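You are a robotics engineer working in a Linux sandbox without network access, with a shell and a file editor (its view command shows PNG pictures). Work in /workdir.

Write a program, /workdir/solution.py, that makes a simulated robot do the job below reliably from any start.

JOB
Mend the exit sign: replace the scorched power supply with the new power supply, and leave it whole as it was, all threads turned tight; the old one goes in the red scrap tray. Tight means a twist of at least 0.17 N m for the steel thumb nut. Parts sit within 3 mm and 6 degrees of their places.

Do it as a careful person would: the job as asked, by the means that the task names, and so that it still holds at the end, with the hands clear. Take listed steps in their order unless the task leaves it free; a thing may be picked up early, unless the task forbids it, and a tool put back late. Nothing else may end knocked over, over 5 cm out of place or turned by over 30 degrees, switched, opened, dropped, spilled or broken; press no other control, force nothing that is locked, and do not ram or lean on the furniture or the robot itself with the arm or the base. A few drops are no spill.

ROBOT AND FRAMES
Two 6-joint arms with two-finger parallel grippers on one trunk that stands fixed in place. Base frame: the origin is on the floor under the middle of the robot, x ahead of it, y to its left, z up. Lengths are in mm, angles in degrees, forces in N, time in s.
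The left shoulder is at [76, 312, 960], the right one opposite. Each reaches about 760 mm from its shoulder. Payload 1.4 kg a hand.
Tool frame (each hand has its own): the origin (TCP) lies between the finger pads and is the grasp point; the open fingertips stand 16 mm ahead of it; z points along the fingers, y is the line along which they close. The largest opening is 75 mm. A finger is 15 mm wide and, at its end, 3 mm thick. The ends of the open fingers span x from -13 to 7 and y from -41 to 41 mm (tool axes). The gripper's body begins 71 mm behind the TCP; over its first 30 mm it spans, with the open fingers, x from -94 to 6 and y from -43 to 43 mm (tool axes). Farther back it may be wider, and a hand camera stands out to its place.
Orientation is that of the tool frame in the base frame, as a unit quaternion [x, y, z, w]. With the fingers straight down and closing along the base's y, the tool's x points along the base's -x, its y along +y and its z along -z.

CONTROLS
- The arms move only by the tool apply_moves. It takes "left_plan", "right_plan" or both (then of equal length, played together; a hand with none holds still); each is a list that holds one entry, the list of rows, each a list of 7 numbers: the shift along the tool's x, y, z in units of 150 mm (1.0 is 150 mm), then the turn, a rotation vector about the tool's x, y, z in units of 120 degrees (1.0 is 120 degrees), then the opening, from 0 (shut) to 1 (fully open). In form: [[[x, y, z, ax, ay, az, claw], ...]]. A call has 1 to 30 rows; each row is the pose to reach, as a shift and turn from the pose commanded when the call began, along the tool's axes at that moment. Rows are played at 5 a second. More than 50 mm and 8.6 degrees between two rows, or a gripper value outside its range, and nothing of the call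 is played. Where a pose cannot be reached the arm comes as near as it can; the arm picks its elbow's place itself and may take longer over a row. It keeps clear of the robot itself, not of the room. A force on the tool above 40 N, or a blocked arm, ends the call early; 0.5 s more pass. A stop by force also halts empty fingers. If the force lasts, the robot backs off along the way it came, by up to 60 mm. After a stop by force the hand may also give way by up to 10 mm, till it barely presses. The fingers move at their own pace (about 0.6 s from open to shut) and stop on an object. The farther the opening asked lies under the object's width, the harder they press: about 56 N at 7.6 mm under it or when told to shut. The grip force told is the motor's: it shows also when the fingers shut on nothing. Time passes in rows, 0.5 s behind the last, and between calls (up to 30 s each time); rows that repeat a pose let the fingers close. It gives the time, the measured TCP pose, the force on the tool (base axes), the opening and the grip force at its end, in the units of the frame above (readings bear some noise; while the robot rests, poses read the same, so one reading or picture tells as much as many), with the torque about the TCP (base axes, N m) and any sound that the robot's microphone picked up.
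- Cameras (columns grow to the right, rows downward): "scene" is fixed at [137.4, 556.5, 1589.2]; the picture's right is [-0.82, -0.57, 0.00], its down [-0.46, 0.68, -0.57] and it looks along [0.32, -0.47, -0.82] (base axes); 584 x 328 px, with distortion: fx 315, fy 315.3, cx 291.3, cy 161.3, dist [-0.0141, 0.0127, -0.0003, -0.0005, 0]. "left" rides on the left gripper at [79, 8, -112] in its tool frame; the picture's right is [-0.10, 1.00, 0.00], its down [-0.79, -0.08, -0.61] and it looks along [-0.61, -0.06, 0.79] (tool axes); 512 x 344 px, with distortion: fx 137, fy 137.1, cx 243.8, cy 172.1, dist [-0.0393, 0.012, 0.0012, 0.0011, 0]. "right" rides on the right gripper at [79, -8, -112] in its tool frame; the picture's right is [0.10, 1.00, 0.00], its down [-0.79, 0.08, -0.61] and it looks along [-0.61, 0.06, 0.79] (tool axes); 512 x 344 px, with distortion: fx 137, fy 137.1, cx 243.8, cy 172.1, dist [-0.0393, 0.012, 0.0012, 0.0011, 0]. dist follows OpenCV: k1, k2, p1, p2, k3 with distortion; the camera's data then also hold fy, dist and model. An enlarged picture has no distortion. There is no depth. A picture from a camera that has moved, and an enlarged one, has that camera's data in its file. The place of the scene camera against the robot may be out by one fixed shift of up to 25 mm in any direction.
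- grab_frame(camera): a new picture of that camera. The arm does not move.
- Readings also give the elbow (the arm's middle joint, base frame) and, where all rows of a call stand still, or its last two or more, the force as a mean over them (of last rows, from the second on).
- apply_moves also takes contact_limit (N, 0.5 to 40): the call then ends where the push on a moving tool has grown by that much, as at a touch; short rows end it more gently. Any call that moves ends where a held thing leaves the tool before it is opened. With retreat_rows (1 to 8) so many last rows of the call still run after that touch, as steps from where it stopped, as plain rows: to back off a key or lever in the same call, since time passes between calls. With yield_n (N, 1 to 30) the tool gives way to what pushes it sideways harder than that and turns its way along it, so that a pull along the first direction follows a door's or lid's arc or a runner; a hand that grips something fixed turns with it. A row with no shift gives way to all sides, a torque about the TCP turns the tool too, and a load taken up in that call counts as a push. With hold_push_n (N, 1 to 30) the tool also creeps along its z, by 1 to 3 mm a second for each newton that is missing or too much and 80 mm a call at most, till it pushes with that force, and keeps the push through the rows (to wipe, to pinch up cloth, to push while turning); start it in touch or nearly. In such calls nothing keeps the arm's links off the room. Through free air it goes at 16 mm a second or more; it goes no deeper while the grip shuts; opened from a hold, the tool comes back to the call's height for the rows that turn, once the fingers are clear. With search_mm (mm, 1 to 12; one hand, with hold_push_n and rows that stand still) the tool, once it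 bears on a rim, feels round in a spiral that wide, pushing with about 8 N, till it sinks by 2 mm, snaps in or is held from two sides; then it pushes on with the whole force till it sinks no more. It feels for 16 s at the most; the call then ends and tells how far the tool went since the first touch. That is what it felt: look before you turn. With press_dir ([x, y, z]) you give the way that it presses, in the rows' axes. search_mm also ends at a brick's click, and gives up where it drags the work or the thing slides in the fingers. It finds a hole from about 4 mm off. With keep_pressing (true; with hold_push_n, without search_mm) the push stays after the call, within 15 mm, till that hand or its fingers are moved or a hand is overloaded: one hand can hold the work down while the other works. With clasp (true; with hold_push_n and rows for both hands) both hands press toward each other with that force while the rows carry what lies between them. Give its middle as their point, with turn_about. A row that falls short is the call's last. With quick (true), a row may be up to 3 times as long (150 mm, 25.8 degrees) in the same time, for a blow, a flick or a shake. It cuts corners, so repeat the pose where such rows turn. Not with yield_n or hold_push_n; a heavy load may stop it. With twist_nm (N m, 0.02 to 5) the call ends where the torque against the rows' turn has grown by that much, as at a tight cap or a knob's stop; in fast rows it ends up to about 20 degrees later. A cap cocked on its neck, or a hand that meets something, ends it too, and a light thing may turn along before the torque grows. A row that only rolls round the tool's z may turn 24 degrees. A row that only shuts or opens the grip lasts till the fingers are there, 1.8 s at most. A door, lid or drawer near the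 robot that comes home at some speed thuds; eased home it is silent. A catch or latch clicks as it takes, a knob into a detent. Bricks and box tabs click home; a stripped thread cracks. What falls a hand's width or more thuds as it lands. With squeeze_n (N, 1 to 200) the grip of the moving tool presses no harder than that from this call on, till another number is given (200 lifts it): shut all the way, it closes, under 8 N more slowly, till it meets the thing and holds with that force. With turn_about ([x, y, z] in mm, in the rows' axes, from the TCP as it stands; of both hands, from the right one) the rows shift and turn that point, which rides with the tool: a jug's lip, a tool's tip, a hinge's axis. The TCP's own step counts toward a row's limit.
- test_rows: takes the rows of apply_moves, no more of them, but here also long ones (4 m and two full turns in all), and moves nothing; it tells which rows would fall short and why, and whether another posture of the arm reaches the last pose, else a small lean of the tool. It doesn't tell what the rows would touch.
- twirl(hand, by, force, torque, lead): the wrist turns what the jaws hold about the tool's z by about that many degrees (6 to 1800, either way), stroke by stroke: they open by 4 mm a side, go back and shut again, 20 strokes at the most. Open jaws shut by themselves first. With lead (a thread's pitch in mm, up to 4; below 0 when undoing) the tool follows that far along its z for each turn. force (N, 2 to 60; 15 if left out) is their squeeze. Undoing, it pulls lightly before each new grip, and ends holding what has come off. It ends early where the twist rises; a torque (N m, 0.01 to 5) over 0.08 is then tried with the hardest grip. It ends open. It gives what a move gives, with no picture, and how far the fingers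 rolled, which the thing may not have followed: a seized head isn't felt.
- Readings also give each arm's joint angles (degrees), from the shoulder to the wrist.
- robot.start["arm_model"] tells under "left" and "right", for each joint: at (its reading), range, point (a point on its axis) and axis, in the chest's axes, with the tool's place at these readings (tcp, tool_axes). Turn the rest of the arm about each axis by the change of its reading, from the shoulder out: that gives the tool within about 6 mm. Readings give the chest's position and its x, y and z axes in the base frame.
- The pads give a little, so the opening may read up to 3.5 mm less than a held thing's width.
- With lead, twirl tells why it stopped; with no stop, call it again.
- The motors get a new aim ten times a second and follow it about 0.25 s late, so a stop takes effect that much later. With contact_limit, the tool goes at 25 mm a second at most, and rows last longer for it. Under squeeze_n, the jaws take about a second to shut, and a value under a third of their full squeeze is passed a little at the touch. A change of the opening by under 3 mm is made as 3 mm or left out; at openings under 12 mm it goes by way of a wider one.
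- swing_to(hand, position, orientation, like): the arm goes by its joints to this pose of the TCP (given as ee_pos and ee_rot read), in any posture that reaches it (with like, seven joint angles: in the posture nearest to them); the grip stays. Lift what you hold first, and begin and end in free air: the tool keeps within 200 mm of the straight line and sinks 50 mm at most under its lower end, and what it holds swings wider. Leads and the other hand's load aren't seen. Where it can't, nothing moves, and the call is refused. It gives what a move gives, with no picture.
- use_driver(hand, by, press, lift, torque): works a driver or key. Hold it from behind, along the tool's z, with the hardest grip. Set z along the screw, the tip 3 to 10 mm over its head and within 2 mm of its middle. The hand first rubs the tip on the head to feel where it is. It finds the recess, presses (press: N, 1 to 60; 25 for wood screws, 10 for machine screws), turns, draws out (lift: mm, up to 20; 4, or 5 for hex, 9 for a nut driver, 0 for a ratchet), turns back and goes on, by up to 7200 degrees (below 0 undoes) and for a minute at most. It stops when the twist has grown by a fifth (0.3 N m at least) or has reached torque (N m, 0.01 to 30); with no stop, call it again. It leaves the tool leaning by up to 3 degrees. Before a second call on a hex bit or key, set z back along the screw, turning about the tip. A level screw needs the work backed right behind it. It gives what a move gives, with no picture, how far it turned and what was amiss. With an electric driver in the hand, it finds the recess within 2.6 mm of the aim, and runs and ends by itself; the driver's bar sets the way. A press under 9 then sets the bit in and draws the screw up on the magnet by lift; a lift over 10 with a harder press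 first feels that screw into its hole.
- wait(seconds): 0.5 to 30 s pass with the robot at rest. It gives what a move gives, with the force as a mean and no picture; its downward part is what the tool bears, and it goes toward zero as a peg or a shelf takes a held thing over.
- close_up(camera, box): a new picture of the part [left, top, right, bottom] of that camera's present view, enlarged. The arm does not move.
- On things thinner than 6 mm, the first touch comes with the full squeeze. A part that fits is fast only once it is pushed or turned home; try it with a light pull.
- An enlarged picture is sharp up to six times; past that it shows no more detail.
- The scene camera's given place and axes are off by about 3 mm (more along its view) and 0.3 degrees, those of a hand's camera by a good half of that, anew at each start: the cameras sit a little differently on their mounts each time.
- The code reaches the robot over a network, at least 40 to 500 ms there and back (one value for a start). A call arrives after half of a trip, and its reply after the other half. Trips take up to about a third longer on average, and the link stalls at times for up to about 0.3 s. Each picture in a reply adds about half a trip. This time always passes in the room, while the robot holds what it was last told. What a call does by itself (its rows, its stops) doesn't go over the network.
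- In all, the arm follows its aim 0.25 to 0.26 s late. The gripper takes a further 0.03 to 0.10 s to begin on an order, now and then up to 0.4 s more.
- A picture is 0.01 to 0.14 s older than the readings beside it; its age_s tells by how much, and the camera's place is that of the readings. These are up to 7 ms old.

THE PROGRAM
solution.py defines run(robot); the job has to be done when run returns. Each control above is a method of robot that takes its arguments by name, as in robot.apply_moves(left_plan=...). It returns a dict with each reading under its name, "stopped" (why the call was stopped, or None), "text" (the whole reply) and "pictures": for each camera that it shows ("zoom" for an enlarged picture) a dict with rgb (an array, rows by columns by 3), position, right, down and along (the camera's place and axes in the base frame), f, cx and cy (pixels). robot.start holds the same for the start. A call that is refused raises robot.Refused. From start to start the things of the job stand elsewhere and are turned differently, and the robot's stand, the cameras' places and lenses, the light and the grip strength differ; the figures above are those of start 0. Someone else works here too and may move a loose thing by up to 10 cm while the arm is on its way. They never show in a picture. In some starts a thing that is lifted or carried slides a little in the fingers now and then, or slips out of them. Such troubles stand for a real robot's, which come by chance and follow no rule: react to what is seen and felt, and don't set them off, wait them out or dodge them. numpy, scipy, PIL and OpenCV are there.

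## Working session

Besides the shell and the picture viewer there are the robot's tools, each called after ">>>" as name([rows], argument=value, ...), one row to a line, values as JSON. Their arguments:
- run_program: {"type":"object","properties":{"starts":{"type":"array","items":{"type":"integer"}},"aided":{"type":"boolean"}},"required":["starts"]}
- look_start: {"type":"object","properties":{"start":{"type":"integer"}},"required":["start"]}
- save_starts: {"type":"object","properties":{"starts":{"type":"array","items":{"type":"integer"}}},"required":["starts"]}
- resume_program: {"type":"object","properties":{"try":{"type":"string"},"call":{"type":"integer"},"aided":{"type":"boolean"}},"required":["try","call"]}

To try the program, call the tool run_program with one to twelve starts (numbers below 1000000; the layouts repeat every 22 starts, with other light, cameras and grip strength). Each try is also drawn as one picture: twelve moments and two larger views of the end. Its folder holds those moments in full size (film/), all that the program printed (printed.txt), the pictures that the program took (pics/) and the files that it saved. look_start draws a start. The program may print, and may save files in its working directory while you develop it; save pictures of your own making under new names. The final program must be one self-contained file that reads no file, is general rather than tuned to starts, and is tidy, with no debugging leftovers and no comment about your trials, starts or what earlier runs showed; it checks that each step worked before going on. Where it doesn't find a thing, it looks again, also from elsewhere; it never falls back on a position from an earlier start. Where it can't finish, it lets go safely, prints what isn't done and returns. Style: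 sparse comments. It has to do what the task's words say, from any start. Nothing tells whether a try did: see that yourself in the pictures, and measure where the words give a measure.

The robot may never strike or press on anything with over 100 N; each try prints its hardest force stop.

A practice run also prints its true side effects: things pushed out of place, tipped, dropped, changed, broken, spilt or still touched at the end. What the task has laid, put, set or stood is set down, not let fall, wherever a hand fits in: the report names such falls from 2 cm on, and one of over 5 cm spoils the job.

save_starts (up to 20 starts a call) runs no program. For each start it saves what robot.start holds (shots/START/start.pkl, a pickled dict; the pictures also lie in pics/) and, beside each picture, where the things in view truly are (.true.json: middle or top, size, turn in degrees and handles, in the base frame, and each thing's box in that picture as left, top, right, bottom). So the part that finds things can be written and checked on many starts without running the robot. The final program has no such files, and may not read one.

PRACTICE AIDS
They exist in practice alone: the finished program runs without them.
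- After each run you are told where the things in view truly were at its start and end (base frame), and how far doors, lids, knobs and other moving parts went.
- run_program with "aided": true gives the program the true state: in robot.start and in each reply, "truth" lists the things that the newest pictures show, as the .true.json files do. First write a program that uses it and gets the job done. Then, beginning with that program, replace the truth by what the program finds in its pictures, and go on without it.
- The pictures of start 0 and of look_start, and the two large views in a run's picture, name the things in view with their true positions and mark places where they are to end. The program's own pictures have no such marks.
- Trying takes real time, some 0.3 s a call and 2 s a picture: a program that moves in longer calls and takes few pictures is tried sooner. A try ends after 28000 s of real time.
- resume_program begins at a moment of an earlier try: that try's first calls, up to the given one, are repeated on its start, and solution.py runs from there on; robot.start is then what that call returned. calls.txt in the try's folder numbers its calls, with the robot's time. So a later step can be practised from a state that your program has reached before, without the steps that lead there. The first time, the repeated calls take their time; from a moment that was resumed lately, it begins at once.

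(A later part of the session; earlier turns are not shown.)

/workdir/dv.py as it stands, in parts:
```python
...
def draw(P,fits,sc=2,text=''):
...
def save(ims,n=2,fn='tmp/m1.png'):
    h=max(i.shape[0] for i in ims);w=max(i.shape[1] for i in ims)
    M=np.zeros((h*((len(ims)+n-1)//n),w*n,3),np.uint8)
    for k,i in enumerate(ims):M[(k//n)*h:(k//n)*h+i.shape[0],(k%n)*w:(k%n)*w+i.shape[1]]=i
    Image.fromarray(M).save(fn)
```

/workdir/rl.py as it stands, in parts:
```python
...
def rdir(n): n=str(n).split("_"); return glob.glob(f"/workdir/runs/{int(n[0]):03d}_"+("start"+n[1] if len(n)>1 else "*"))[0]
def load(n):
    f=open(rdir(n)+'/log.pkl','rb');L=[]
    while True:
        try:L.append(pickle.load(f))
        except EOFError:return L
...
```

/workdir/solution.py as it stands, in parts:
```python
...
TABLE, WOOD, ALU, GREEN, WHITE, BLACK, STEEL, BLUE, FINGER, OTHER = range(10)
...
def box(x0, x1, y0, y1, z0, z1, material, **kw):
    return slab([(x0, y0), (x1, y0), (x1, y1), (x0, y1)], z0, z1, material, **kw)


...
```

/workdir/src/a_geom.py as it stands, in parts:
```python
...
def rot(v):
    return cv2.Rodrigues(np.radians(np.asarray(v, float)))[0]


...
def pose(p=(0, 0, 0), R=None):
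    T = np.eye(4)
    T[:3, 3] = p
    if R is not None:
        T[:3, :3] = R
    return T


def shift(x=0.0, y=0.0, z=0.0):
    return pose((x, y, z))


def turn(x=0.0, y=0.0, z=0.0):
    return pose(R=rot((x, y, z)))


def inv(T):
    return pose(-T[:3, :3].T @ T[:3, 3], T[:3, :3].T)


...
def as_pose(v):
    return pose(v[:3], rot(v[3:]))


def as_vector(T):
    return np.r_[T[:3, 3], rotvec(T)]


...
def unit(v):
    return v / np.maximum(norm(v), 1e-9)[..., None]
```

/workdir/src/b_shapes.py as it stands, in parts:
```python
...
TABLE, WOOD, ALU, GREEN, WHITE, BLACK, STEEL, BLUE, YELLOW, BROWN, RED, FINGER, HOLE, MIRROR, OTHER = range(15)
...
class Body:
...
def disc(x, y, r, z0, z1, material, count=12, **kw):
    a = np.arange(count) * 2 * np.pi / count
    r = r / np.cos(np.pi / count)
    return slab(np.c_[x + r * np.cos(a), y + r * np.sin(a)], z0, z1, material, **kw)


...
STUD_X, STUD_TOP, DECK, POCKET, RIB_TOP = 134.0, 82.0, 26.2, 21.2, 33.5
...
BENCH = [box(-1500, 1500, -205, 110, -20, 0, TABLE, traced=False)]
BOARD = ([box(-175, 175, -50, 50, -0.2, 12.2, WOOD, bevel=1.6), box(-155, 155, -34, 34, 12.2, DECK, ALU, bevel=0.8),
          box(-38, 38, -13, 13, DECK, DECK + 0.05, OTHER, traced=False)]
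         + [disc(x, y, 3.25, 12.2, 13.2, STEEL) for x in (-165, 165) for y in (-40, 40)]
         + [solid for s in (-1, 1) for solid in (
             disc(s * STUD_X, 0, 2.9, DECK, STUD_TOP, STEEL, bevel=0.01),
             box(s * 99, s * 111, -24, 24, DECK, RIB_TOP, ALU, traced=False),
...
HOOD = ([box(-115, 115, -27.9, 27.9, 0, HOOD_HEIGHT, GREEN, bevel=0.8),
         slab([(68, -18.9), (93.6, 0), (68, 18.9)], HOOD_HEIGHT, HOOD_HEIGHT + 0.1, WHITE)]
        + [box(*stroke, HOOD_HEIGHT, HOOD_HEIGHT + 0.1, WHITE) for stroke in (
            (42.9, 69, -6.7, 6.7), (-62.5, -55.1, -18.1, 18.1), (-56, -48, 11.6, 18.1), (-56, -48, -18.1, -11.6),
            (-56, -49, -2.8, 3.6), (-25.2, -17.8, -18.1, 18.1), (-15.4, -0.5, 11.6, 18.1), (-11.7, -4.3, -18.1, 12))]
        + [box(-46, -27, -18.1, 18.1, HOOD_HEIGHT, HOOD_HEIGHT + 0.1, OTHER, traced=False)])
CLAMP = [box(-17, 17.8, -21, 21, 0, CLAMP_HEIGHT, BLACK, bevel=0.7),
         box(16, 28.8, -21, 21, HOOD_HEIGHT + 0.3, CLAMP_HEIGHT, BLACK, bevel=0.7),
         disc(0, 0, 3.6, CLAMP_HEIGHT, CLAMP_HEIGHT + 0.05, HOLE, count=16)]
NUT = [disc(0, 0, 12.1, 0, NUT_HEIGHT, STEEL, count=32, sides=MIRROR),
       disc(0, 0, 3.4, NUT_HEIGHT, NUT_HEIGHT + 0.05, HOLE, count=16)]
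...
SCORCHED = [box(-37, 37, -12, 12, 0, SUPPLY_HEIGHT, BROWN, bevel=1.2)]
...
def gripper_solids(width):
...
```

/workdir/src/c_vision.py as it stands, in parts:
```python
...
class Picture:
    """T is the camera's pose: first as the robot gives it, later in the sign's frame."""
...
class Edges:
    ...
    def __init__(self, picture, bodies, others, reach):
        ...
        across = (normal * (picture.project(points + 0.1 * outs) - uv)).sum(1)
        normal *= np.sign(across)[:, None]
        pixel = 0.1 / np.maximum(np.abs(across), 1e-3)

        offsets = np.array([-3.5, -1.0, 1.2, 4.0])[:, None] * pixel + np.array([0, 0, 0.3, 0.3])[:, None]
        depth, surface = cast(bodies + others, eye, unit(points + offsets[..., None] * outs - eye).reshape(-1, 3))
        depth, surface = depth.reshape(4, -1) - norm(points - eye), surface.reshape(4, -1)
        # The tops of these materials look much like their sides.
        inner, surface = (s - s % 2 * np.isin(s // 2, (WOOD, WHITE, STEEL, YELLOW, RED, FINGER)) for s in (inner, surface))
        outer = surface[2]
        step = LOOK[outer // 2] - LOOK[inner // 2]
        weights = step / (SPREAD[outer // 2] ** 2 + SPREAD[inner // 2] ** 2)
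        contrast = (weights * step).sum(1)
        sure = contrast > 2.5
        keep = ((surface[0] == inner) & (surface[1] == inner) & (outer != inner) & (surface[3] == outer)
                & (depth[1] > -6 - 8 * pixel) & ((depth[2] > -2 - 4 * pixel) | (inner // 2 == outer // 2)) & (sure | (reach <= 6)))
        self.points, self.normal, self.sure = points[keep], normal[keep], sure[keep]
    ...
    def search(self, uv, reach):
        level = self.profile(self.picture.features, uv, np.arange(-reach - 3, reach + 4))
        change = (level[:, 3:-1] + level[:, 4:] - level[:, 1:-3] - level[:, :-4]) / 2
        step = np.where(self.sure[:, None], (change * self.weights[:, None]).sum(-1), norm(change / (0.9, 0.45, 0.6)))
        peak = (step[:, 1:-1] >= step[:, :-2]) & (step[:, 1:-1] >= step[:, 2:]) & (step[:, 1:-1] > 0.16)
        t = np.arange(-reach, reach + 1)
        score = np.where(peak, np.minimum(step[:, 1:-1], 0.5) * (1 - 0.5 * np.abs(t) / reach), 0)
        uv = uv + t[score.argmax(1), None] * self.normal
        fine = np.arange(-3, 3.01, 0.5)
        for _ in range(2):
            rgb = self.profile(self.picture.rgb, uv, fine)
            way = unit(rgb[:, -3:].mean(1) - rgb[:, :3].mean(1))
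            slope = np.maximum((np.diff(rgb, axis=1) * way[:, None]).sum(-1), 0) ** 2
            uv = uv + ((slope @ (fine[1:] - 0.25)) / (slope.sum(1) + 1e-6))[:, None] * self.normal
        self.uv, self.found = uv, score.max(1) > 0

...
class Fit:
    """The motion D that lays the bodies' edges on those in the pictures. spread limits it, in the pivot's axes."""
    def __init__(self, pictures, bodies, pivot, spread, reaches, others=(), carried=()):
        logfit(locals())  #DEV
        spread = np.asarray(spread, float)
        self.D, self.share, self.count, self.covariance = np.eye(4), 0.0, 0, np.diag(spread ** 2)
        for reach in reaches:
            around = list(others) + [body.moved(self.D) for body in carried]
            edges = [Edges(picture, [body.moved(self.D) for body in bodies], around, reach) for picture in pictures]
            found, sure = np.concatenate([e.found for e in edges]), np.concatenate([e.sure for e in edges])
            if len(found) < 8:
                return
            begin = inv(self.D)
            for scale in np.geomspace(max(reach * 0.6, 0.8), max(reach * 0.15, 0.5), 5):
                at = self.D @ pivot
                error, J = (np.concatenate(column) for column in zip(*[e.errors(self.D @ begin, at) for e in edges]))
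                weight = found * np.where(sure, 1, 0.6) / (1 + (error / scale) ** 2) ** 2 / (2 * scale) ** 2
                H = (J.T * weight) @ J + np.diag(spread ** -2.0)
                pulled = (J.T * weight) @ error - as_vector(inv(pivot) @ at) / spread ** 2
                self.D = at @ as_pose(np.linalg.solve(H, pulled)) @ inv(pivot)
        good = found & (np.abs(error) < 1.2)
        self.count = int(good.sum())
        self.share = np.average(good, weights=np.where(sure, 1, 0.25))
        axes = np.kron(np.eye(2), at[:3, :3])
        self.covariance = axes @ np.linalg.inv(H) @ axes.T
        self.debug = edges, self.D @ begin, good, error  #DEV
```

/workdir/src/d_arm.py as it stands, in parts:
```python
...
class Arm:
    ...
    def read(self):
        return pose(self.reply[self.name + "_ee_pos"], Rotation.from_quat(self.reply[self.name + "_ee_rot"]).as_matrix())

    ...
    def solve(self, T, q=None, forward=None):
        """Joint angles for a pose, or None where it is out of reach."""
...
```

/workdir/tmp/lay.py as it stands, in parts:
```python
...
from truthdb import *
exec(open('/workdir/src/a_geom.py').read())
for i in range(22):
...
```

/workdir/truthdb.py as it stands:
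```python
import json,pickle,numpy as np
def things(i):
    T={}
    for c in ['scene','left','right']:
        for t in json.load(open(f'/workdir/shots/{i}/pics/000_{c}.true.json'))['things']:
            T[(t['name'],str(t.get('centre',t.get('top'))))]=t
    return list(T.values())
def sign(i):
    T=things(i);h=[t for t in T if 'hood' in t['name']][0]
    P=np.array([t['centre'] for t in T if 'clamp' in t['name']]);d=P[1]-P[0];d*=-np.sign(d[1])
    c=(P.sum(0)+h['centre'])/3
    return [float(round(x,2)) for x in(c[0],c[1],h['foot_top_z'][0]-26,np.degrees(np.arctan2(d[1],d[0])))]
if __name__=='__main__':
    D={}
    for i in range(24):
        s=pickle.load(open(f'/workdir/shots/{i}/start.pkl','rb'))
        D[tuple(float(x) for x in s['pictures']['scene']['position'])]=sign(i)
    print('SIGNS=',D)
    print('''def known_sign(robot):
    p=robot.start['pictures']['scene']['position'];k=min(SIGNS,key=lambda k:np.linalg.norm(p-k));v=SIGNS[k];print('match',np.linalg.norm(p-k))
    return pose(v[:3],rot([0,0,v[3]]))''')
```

View /workdir/tmp/m1.png

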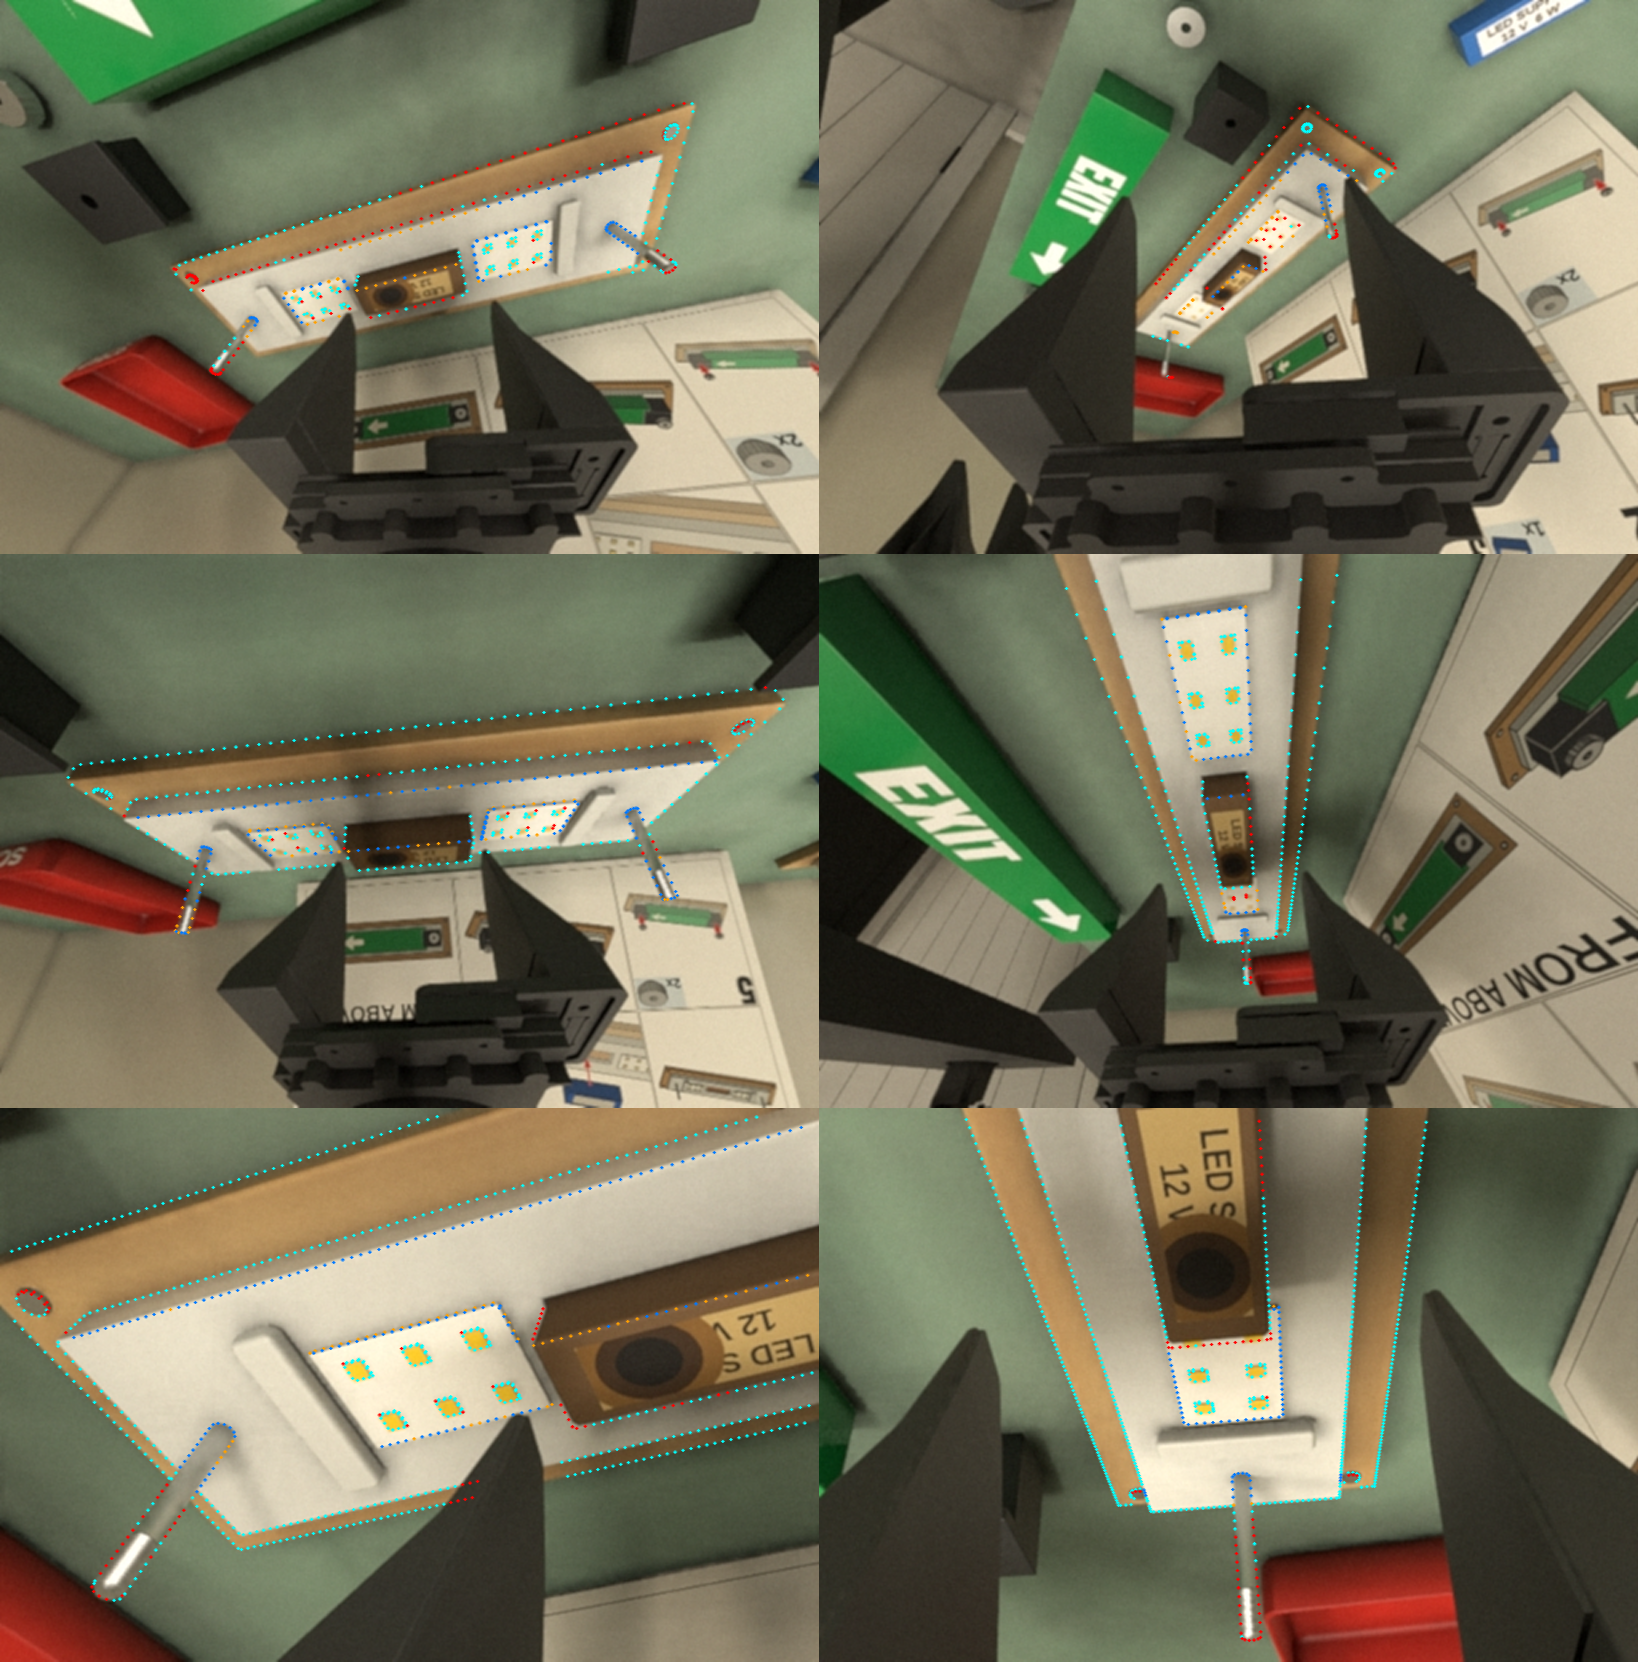

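```bash
cd /workdir && python3 - <<'E'
s=open('src/c_vision.py').read()
s=s.replace('''            way = unit(rgb[:, -3:].mean(1) - rgb[:, :3].mean(1))
            slope = np.maximum((np.diff(rgb, axis=1) * way[:, None]).sum(-1), 0) ** 2
            uv = uv + ((slope @ (fine[1:] - 0.25)) / (slope.sum(1) + 1e-6))[:, None] * self.normal
''','''            # The edge lies where the inner colour fades just as the outer one comes in.
            ends = np.stack([rgb[:, :3].mean(1), rgb[:, -3:].mean(1)], 1)
            gram = ends @ ends.transpose(0, 2, 1)
            gram += LAM * gram.mean((1, 2), keepdims=True) + np.eye(2)
            rates = np.linalg.solve(gram, ends @ np.diff(rgb, axis=1).transpose(0, 2, 1))
            slope = np.maximum(-rates[:, 0], 0) * np.maximum(rates[:, 1], 0)
            uv = uv + ((slope @ (fine[1:] - 0.25)) / (slope.sum(1) + 1e-6))[:, None] * self.normal
''')
open('src/c_vision.py','w').write(s)
s=open('src/b_shapes.py').read()
s=s.replace("disc(s * STUD_X, 0, 2.9, DECK, STUD_TOP, STEEL, bevel=0.01)","disc(s * STUD_X, 0, 2.9, DECK, STUD_TOP, MIRROR)")
open('src/b_shapes.py','w').write(s)
s=open('src/c_vision.py').read()
s=s.replace("RED, FINGER))","RED, FINGER, MIRROR))")
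open('src/c_vision.py','w').write(s)
E
cat > tmp/t3.py <<'E'
import sys,time;sys.path.insert(0,'/workdir')
from truthdb import *;from dv import *
for f in('a_geom','b_shapes','c_vision'):exec(open(f'/workdir/src/{f}.py').read())
def cases():
    for r,i,ids in(('14',3,[322,324,325,326,327,329,330,331,332,334,335,336,337]),('8_3',3,None),('8_8',8,None),('8_13',13,None),('8_18',18,None)):
        s=sign(i);S=pose(s[:3],rot([0,0,s[3]]));st=pickle.load(open(f'shots/{i}/start.pkl','rb'))
        files=sorted(glob.glob(rdir(r)+'/pics/*zoom.png'));L=load(r);cl=[];w={}
        for l in L:
            if 'left_width' in l[3]:w=l[3]
            if l[1]=='close_up':cl.append((l[2]['camera'],w.get(l[2]['camera']+'_width',75)))
        if r=='14':cl=[cl[0]]+cl
        for f,(c,wd) in zip(files,cl):
            if c=='scene':continue
            M=inv(pose(st[c+'_ee_pos'],Rot.from_quat(st[c+'_ee_rot']).as_matrix()))@Picture(st['pictures'][c]).T
            P=Picture(pic(f));P.T=inv(S)@P.T
            parts=[Body(SCORCHED,shift(0,0,POCKET))] if r=='14' else [Body(HOOD,shift(0,0,DECK)),Body(CLAMP,shift(-134,0,DECK)),Body(CLAMP,shift(134,0,DECK)@turn(z=180)),Body(NUT,shift(134,0,67)),Body(NUT,shift(-134,0,67))]
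            yield r,f,P,parts,Body(gripper_solids(wd),P.T@inv(M))
if __name__=='__main__':
  C=list(cases());LAM=0.01
  for r,f,P,parts,g in C:
    F=Fit([P],[Body(BOARD)]+parts,g.T,[10,10,10,4,4,4],(30,20,12,8,4,2),[g],[Body(BENCH)]);P.T=inv(F.D)@P.T;g.T=inv(F.D)@g.T
  pickle.dump([(P.T,g.T) for r,f,P,parts,g in C],open('tmp/c.pkl','wb'))
  for LAM in(100,0.1,0.03,0.01,0.003):
    o={}
    for r,f,P,parts,g in C:
        F=Fit([P],[Body(BOARD)]+parts,g.T,[10,10,10,4,4,4],(6,3,2),[g],[Body(BENCH)]);o.setdefault(r,[]).append((F.share,np.median(np.abs(F.debug[3])) if F.count else 9))
    print(LAM,*[(r,np.median(v,0).round(3).tolist(),round(float(np.percentile(np.array(v)[:,0],15)),2)) for r,v in o.items()],np.array(o['14'])[:2,0])
E
python3 tmp/t3.py
```

```text
100 ('14', [0.892, 0.441], 0.61) ('8_3', [0.907, 0.276], 0.86) ('8_8', [0.869, 0.327], 0.51) ('8_13', [0.911, 0.25], 0.88) ('8_18', [0.916, 0.271], 0.87) [0.62 0.61]
0.1 ('14', [0.877, 0.395], 0.66) ('8_3', [0.923, 0.248], 0.87) ('8_8', [0.884, 0.251], 0.54) ('8_13', [0.927, 0.205], 0.9) ('8_18', [0.924, 0.214], 0.88) [0.78 0.79]
0.03 ('14', [0.883, 0.371], 0.65) ('8_3', [0.925, 0.258], 0.86) ('8_8', [0.892, 0.263], 0.53) ('8_13', [0.929, 0.218], 0.9) ('8_18', [0.921, 0.226], 0.87) [0.83 0.87]
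0.01 ('14', [0.863, 0.362], 0.66) ('8_3', [0.923, 0.26], 0.85) ('8_8', [0.893, 0.267], 0.53) ('8_13', [0.921, 0.228], 0.9) ('8_18', [0.914, 0.229], 0.87) [0.82 0.86]
0.003 ('14', [0.874, 0.354], 0.66) ('8_3', [0.919, 0.258], 0.85) ('8_8', [0.892, 0.28], 0.53) ('8_13', [0.918, 0.237], 0.9) ('8_18', [0.912, 0.243], 0.87) [0.83 0.87]
```

```bash
cd /workdir && sed -i 's/LAM \* gram/0.04 * gram/' src/c_vision.py && cat > tmp/t4.py <<'E'
from t3 import *
C=list(cases());R=[]
for (r,f,P,parts,g),(T,G) in zip(C,pickle.load(open('tmp/c.pkl','rb'))):
    P.T=T;g.T=G;F=Fit([P],[Body(BOARD)]+parts,g.T,[10,10,10,4,4,4],(6,3,2),[g],[Body(BENCH)]);R.append((F.share,f[14:],P,F))
R.sort(key=lambda x:x[0]);print([round(x[0],2) for x in R][:20].__repr__().replace('np.float64',''))
save([draw(P,[F],1,f'{s:.2f} {f}') for s,f,P,F in R[:9]],3)
E
python3 tmp/t4.py
```

```text
[(0.31), (0.4), (0.5), (0.53), (0.53), (0.55), (0.57), (0.63), (0.66), (0.81), (0.82), (0.84), (0.85), (0.86), (0.86), (0.86), (0.87), (0.87), (0.87), (0.87)]
```

View /workdir/tmp/m1.png

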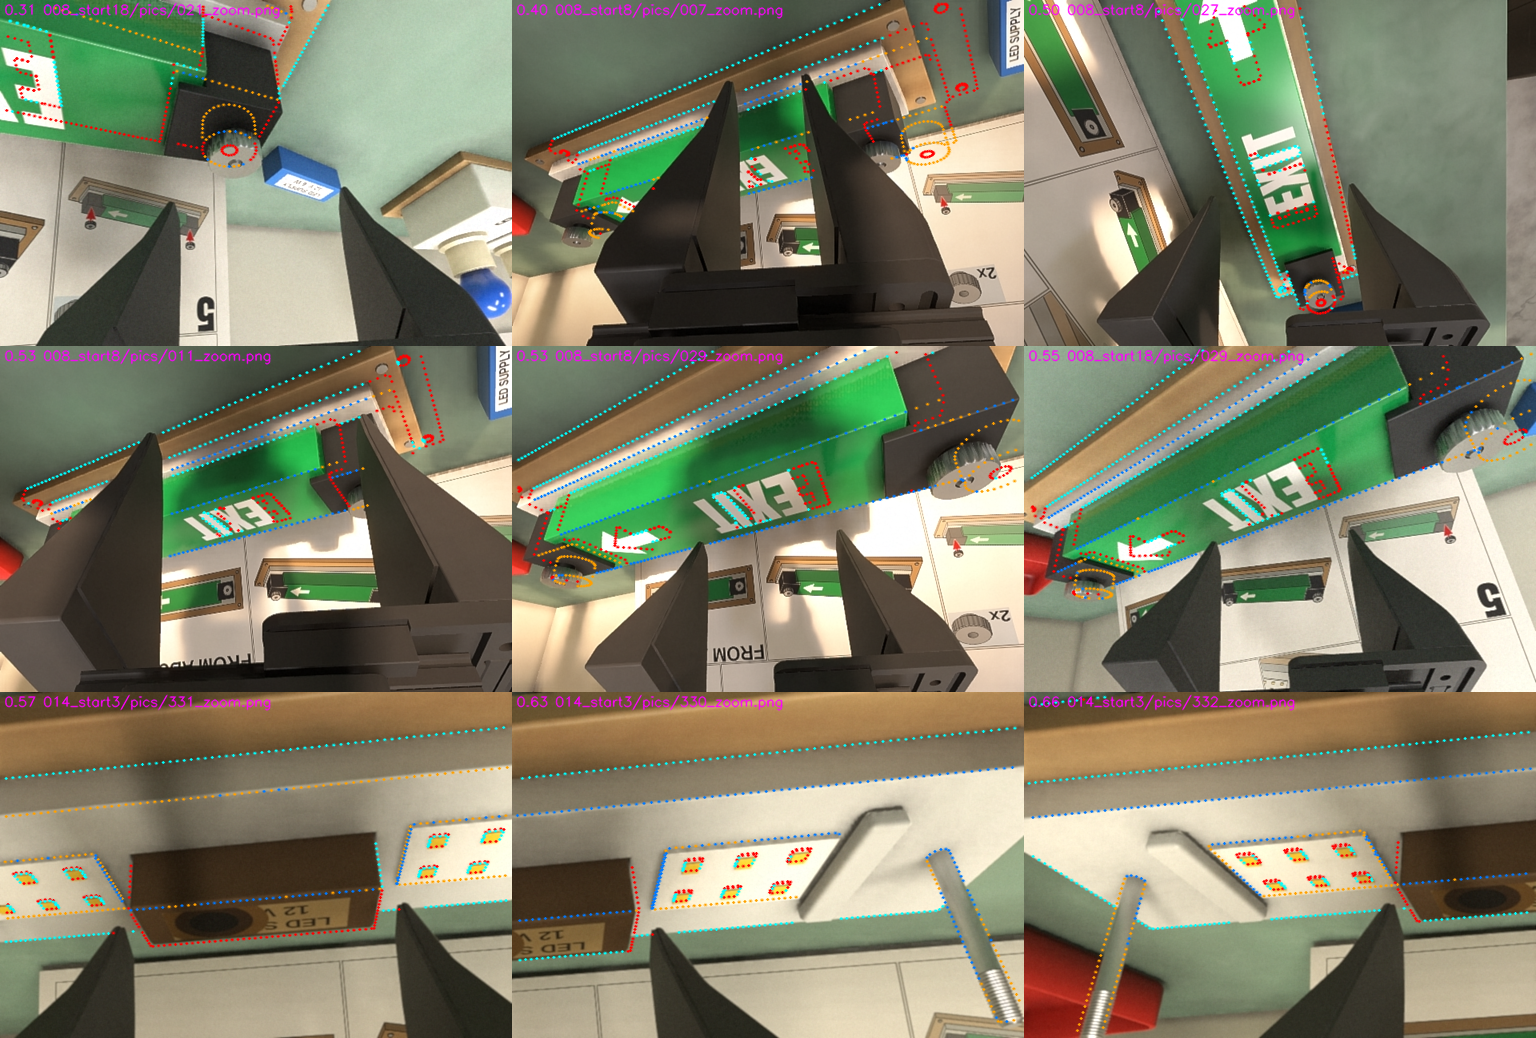

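```bash
cd /workdir && cat > tmp/t5.py <<'E'
from t3 import *
C=[]
for (r,f,P,parts,g),(T,G) in zip(cases(),pickle.load(open('tmp/c.pkl','rb'))):
    if r!='14':break
    P.T=T;g.T=G;C.append((P,g))
p=dict(bx=175,by=50,bz=12.2,bb=1.6,ax=155,ay=34,deck=26.2,ab=.8,lb=1,lh=.6,lr=2.5,sx=37,sy=12,sz=45.2,sb=1.2,scr=3.25,sch=1,sr=2.9,st=82,stx=134,l0=47,l1=97,ly=15)
def model(p):
    globals().update({'_'+k:v for k,v in p.items()})
    return [Body([box(-_bx,_bx,-_by,_by,-0.2,_bz,WOOD,bevel=_bb),box(-_ax,_ax,-_ay,_ay,_bz,_deck,ALU,bevel=_ab),box(-38,38,-13,13,_deck,_deck+0.05,OTHER,traced=False)]
      +[disc(x,y,_scr,_bz,_bz+max(_sch,.05),STEEL) for x in(-165,165) for y in(-40,40)]
      +[o for s in(-1,1) for o in(disc(s*_stx,0,_sr,_deck,_st,MIRROR),box(s*99,s*111,-24,24,_deck,RIB_TOP,ALU,traced=False),box(s*_l0,s*_l1,-_ly,_ly,_deck,_deck+max(_lb,.05),WHITE))]
      +[box(x-_lr,x+_lr,y-_lr,y+_lr,_deck+_lb,_deck+_lb+max(_lh,.05),YELLOW) for x in(-88,-72,-56,56,72,88) for y in(-8,8)]+[box(-_sx,_sx,-_sy,_sy,21,_sz,BROWN,bevel=_sb)])]
def cost(p,upd=False):
    B=model(p);c=[]
    for P,g in C:
        F=Fit([P],B,g.T,[10,10,10,4,4,4],(4,),[g],[Body(BENCH)]);e=F.debug[3];f=np.concatenate([x.found for x in F.debug[0]]);c.append(np.log1p((e[f]/.6)**2).mean())
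        if upd:P.T=inv(F.D)@P.T;g.T=inv(F.D)@g.T
    return np.mean(c)
for it in range(3):
    for k in p:
        c0=cost(p,True);h=.3;a,b=cost({**p,k:p[k]-h}),cost({**p,k:p[k]+h});cur=a+b-2*c0
        p[k]+=np.clip(h*(a-b)/2/cur,-2*h,2*h) if cur>1e-4 else (h*np.sign(a-b) if abs(a-b)>2e-3 else 0)
    print(c0,{k:round(float(v),2) for k,v in p.items()})
E
python3 tmp/t5.py
```

```text
Traceback (most recent call last):
  File "/workdir/tmp/t5.py", line 21, in <module>
    c0=cost(p,True);h=.3;a,b=cost({**p,k:p[k]-h}),cost({**p,k:p[k]+h});cur=a+b-2*c0
                             ~~~~^^^^^^^^^^^^^^^^
  File "/workdir/tmp/t5.py", line 16, in cost
    F=Fit([P],B,g.T,[10,10,10,4,4,4],(4,),[g],[Body(BENCH)]);e=F.debug[3];f=np.concatenate([x.found for x in F.debug[0]]);c.append(np.log1p((e[f]/.6)**2).mean())
                                                               ^^^^^^^
AttributeError: 'Fit' object has no attribute 'debug'
```

```bash
cd /workdir && python3 - <<'E'
s=open('src/a_geom.py').read()
s=s.replace("    return pose(-T[:3, :3].T @ T[:3, 3], T[:3, :3].T)","    return np.linalg.inv(T)")
open('src/a_geom.py','w').write(s)
s=open('src/c_vision.py').read()
s=s.replace("self.D = at @ as_pose(np.linalg.solve(H, pulled)) @ inv(pivot)","self.D = as_pose(as_vector(at @ as_pose(np.linalg.solve(H, pulled)) @ inv(pivot)))")
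open('src/c_vision.py','w').write(s)
E
time python3 tmp/t5.py
```

```text
0.4600761262726228 {'bx': 175.3, 'by': 49.93, 'bz': 12.26, 'bb': 1.71, 'ax': 154.86, 'ay': 34.12, 'deck': 26.19, 'ab': 1.07, 'lb': 1.6, 'lh': 0.6, 'lr': 2.41, 'sx': 36.4, 'sy': 11.92, 'sz': 44.6, 'sb': 1.12, 'scr': 3.15, 'sch': 0.7, 'sr': 2.66, 'st': 81.96, 'stx': 133.4, 'l0': 47.4, 'l1': 96.61, 'ly': 14.99}
0.37234964960780526 {'bx': 174.99, 'by': 49.93, 'bz': 12.5, 'bb': 2.01, 'ax': 154.62, 'ay': 34.15, 'deck': 26.07, 'ab': 1.07, 'lb': 1.7, 'lh': 0.3, 'lr': 2.42, 'sx': 36.76, 'sy': 11.93, 'sz': 44.5, 'sb': 1.07, 'scr': 3.12, 'sch': 0.42, 'sr': 2.67, 'st': 81.96, 'stx': 133.45, 'l0': 47.29, 'l1': 96.93, 'ly': 14.98}
0.3536333673448647 {'bx': 174.8, 'by': 49.94, 'bz': 12.47, 'bb': 2.11, 'ax': 154.75, 'ay': 34.18, 'deck': 25.99, 'ab': 1.09, 'lb': 1.9, 'lh': 0.22, 'lr': 2.46, 'sx': 36.74, 'sy': 11.93, 'sz': 44.48, 'sb': 1.02, 'scr': 3.72, 'sch': 0.12, 'sr': 2.68, 'st': 81.93, 'stx': 133.58, 'l0': 47.33, 'l1': 96.79, 'ly': 14.95}
real	0m38.273s
user	0m38.247s
sys	0m0.076s
```

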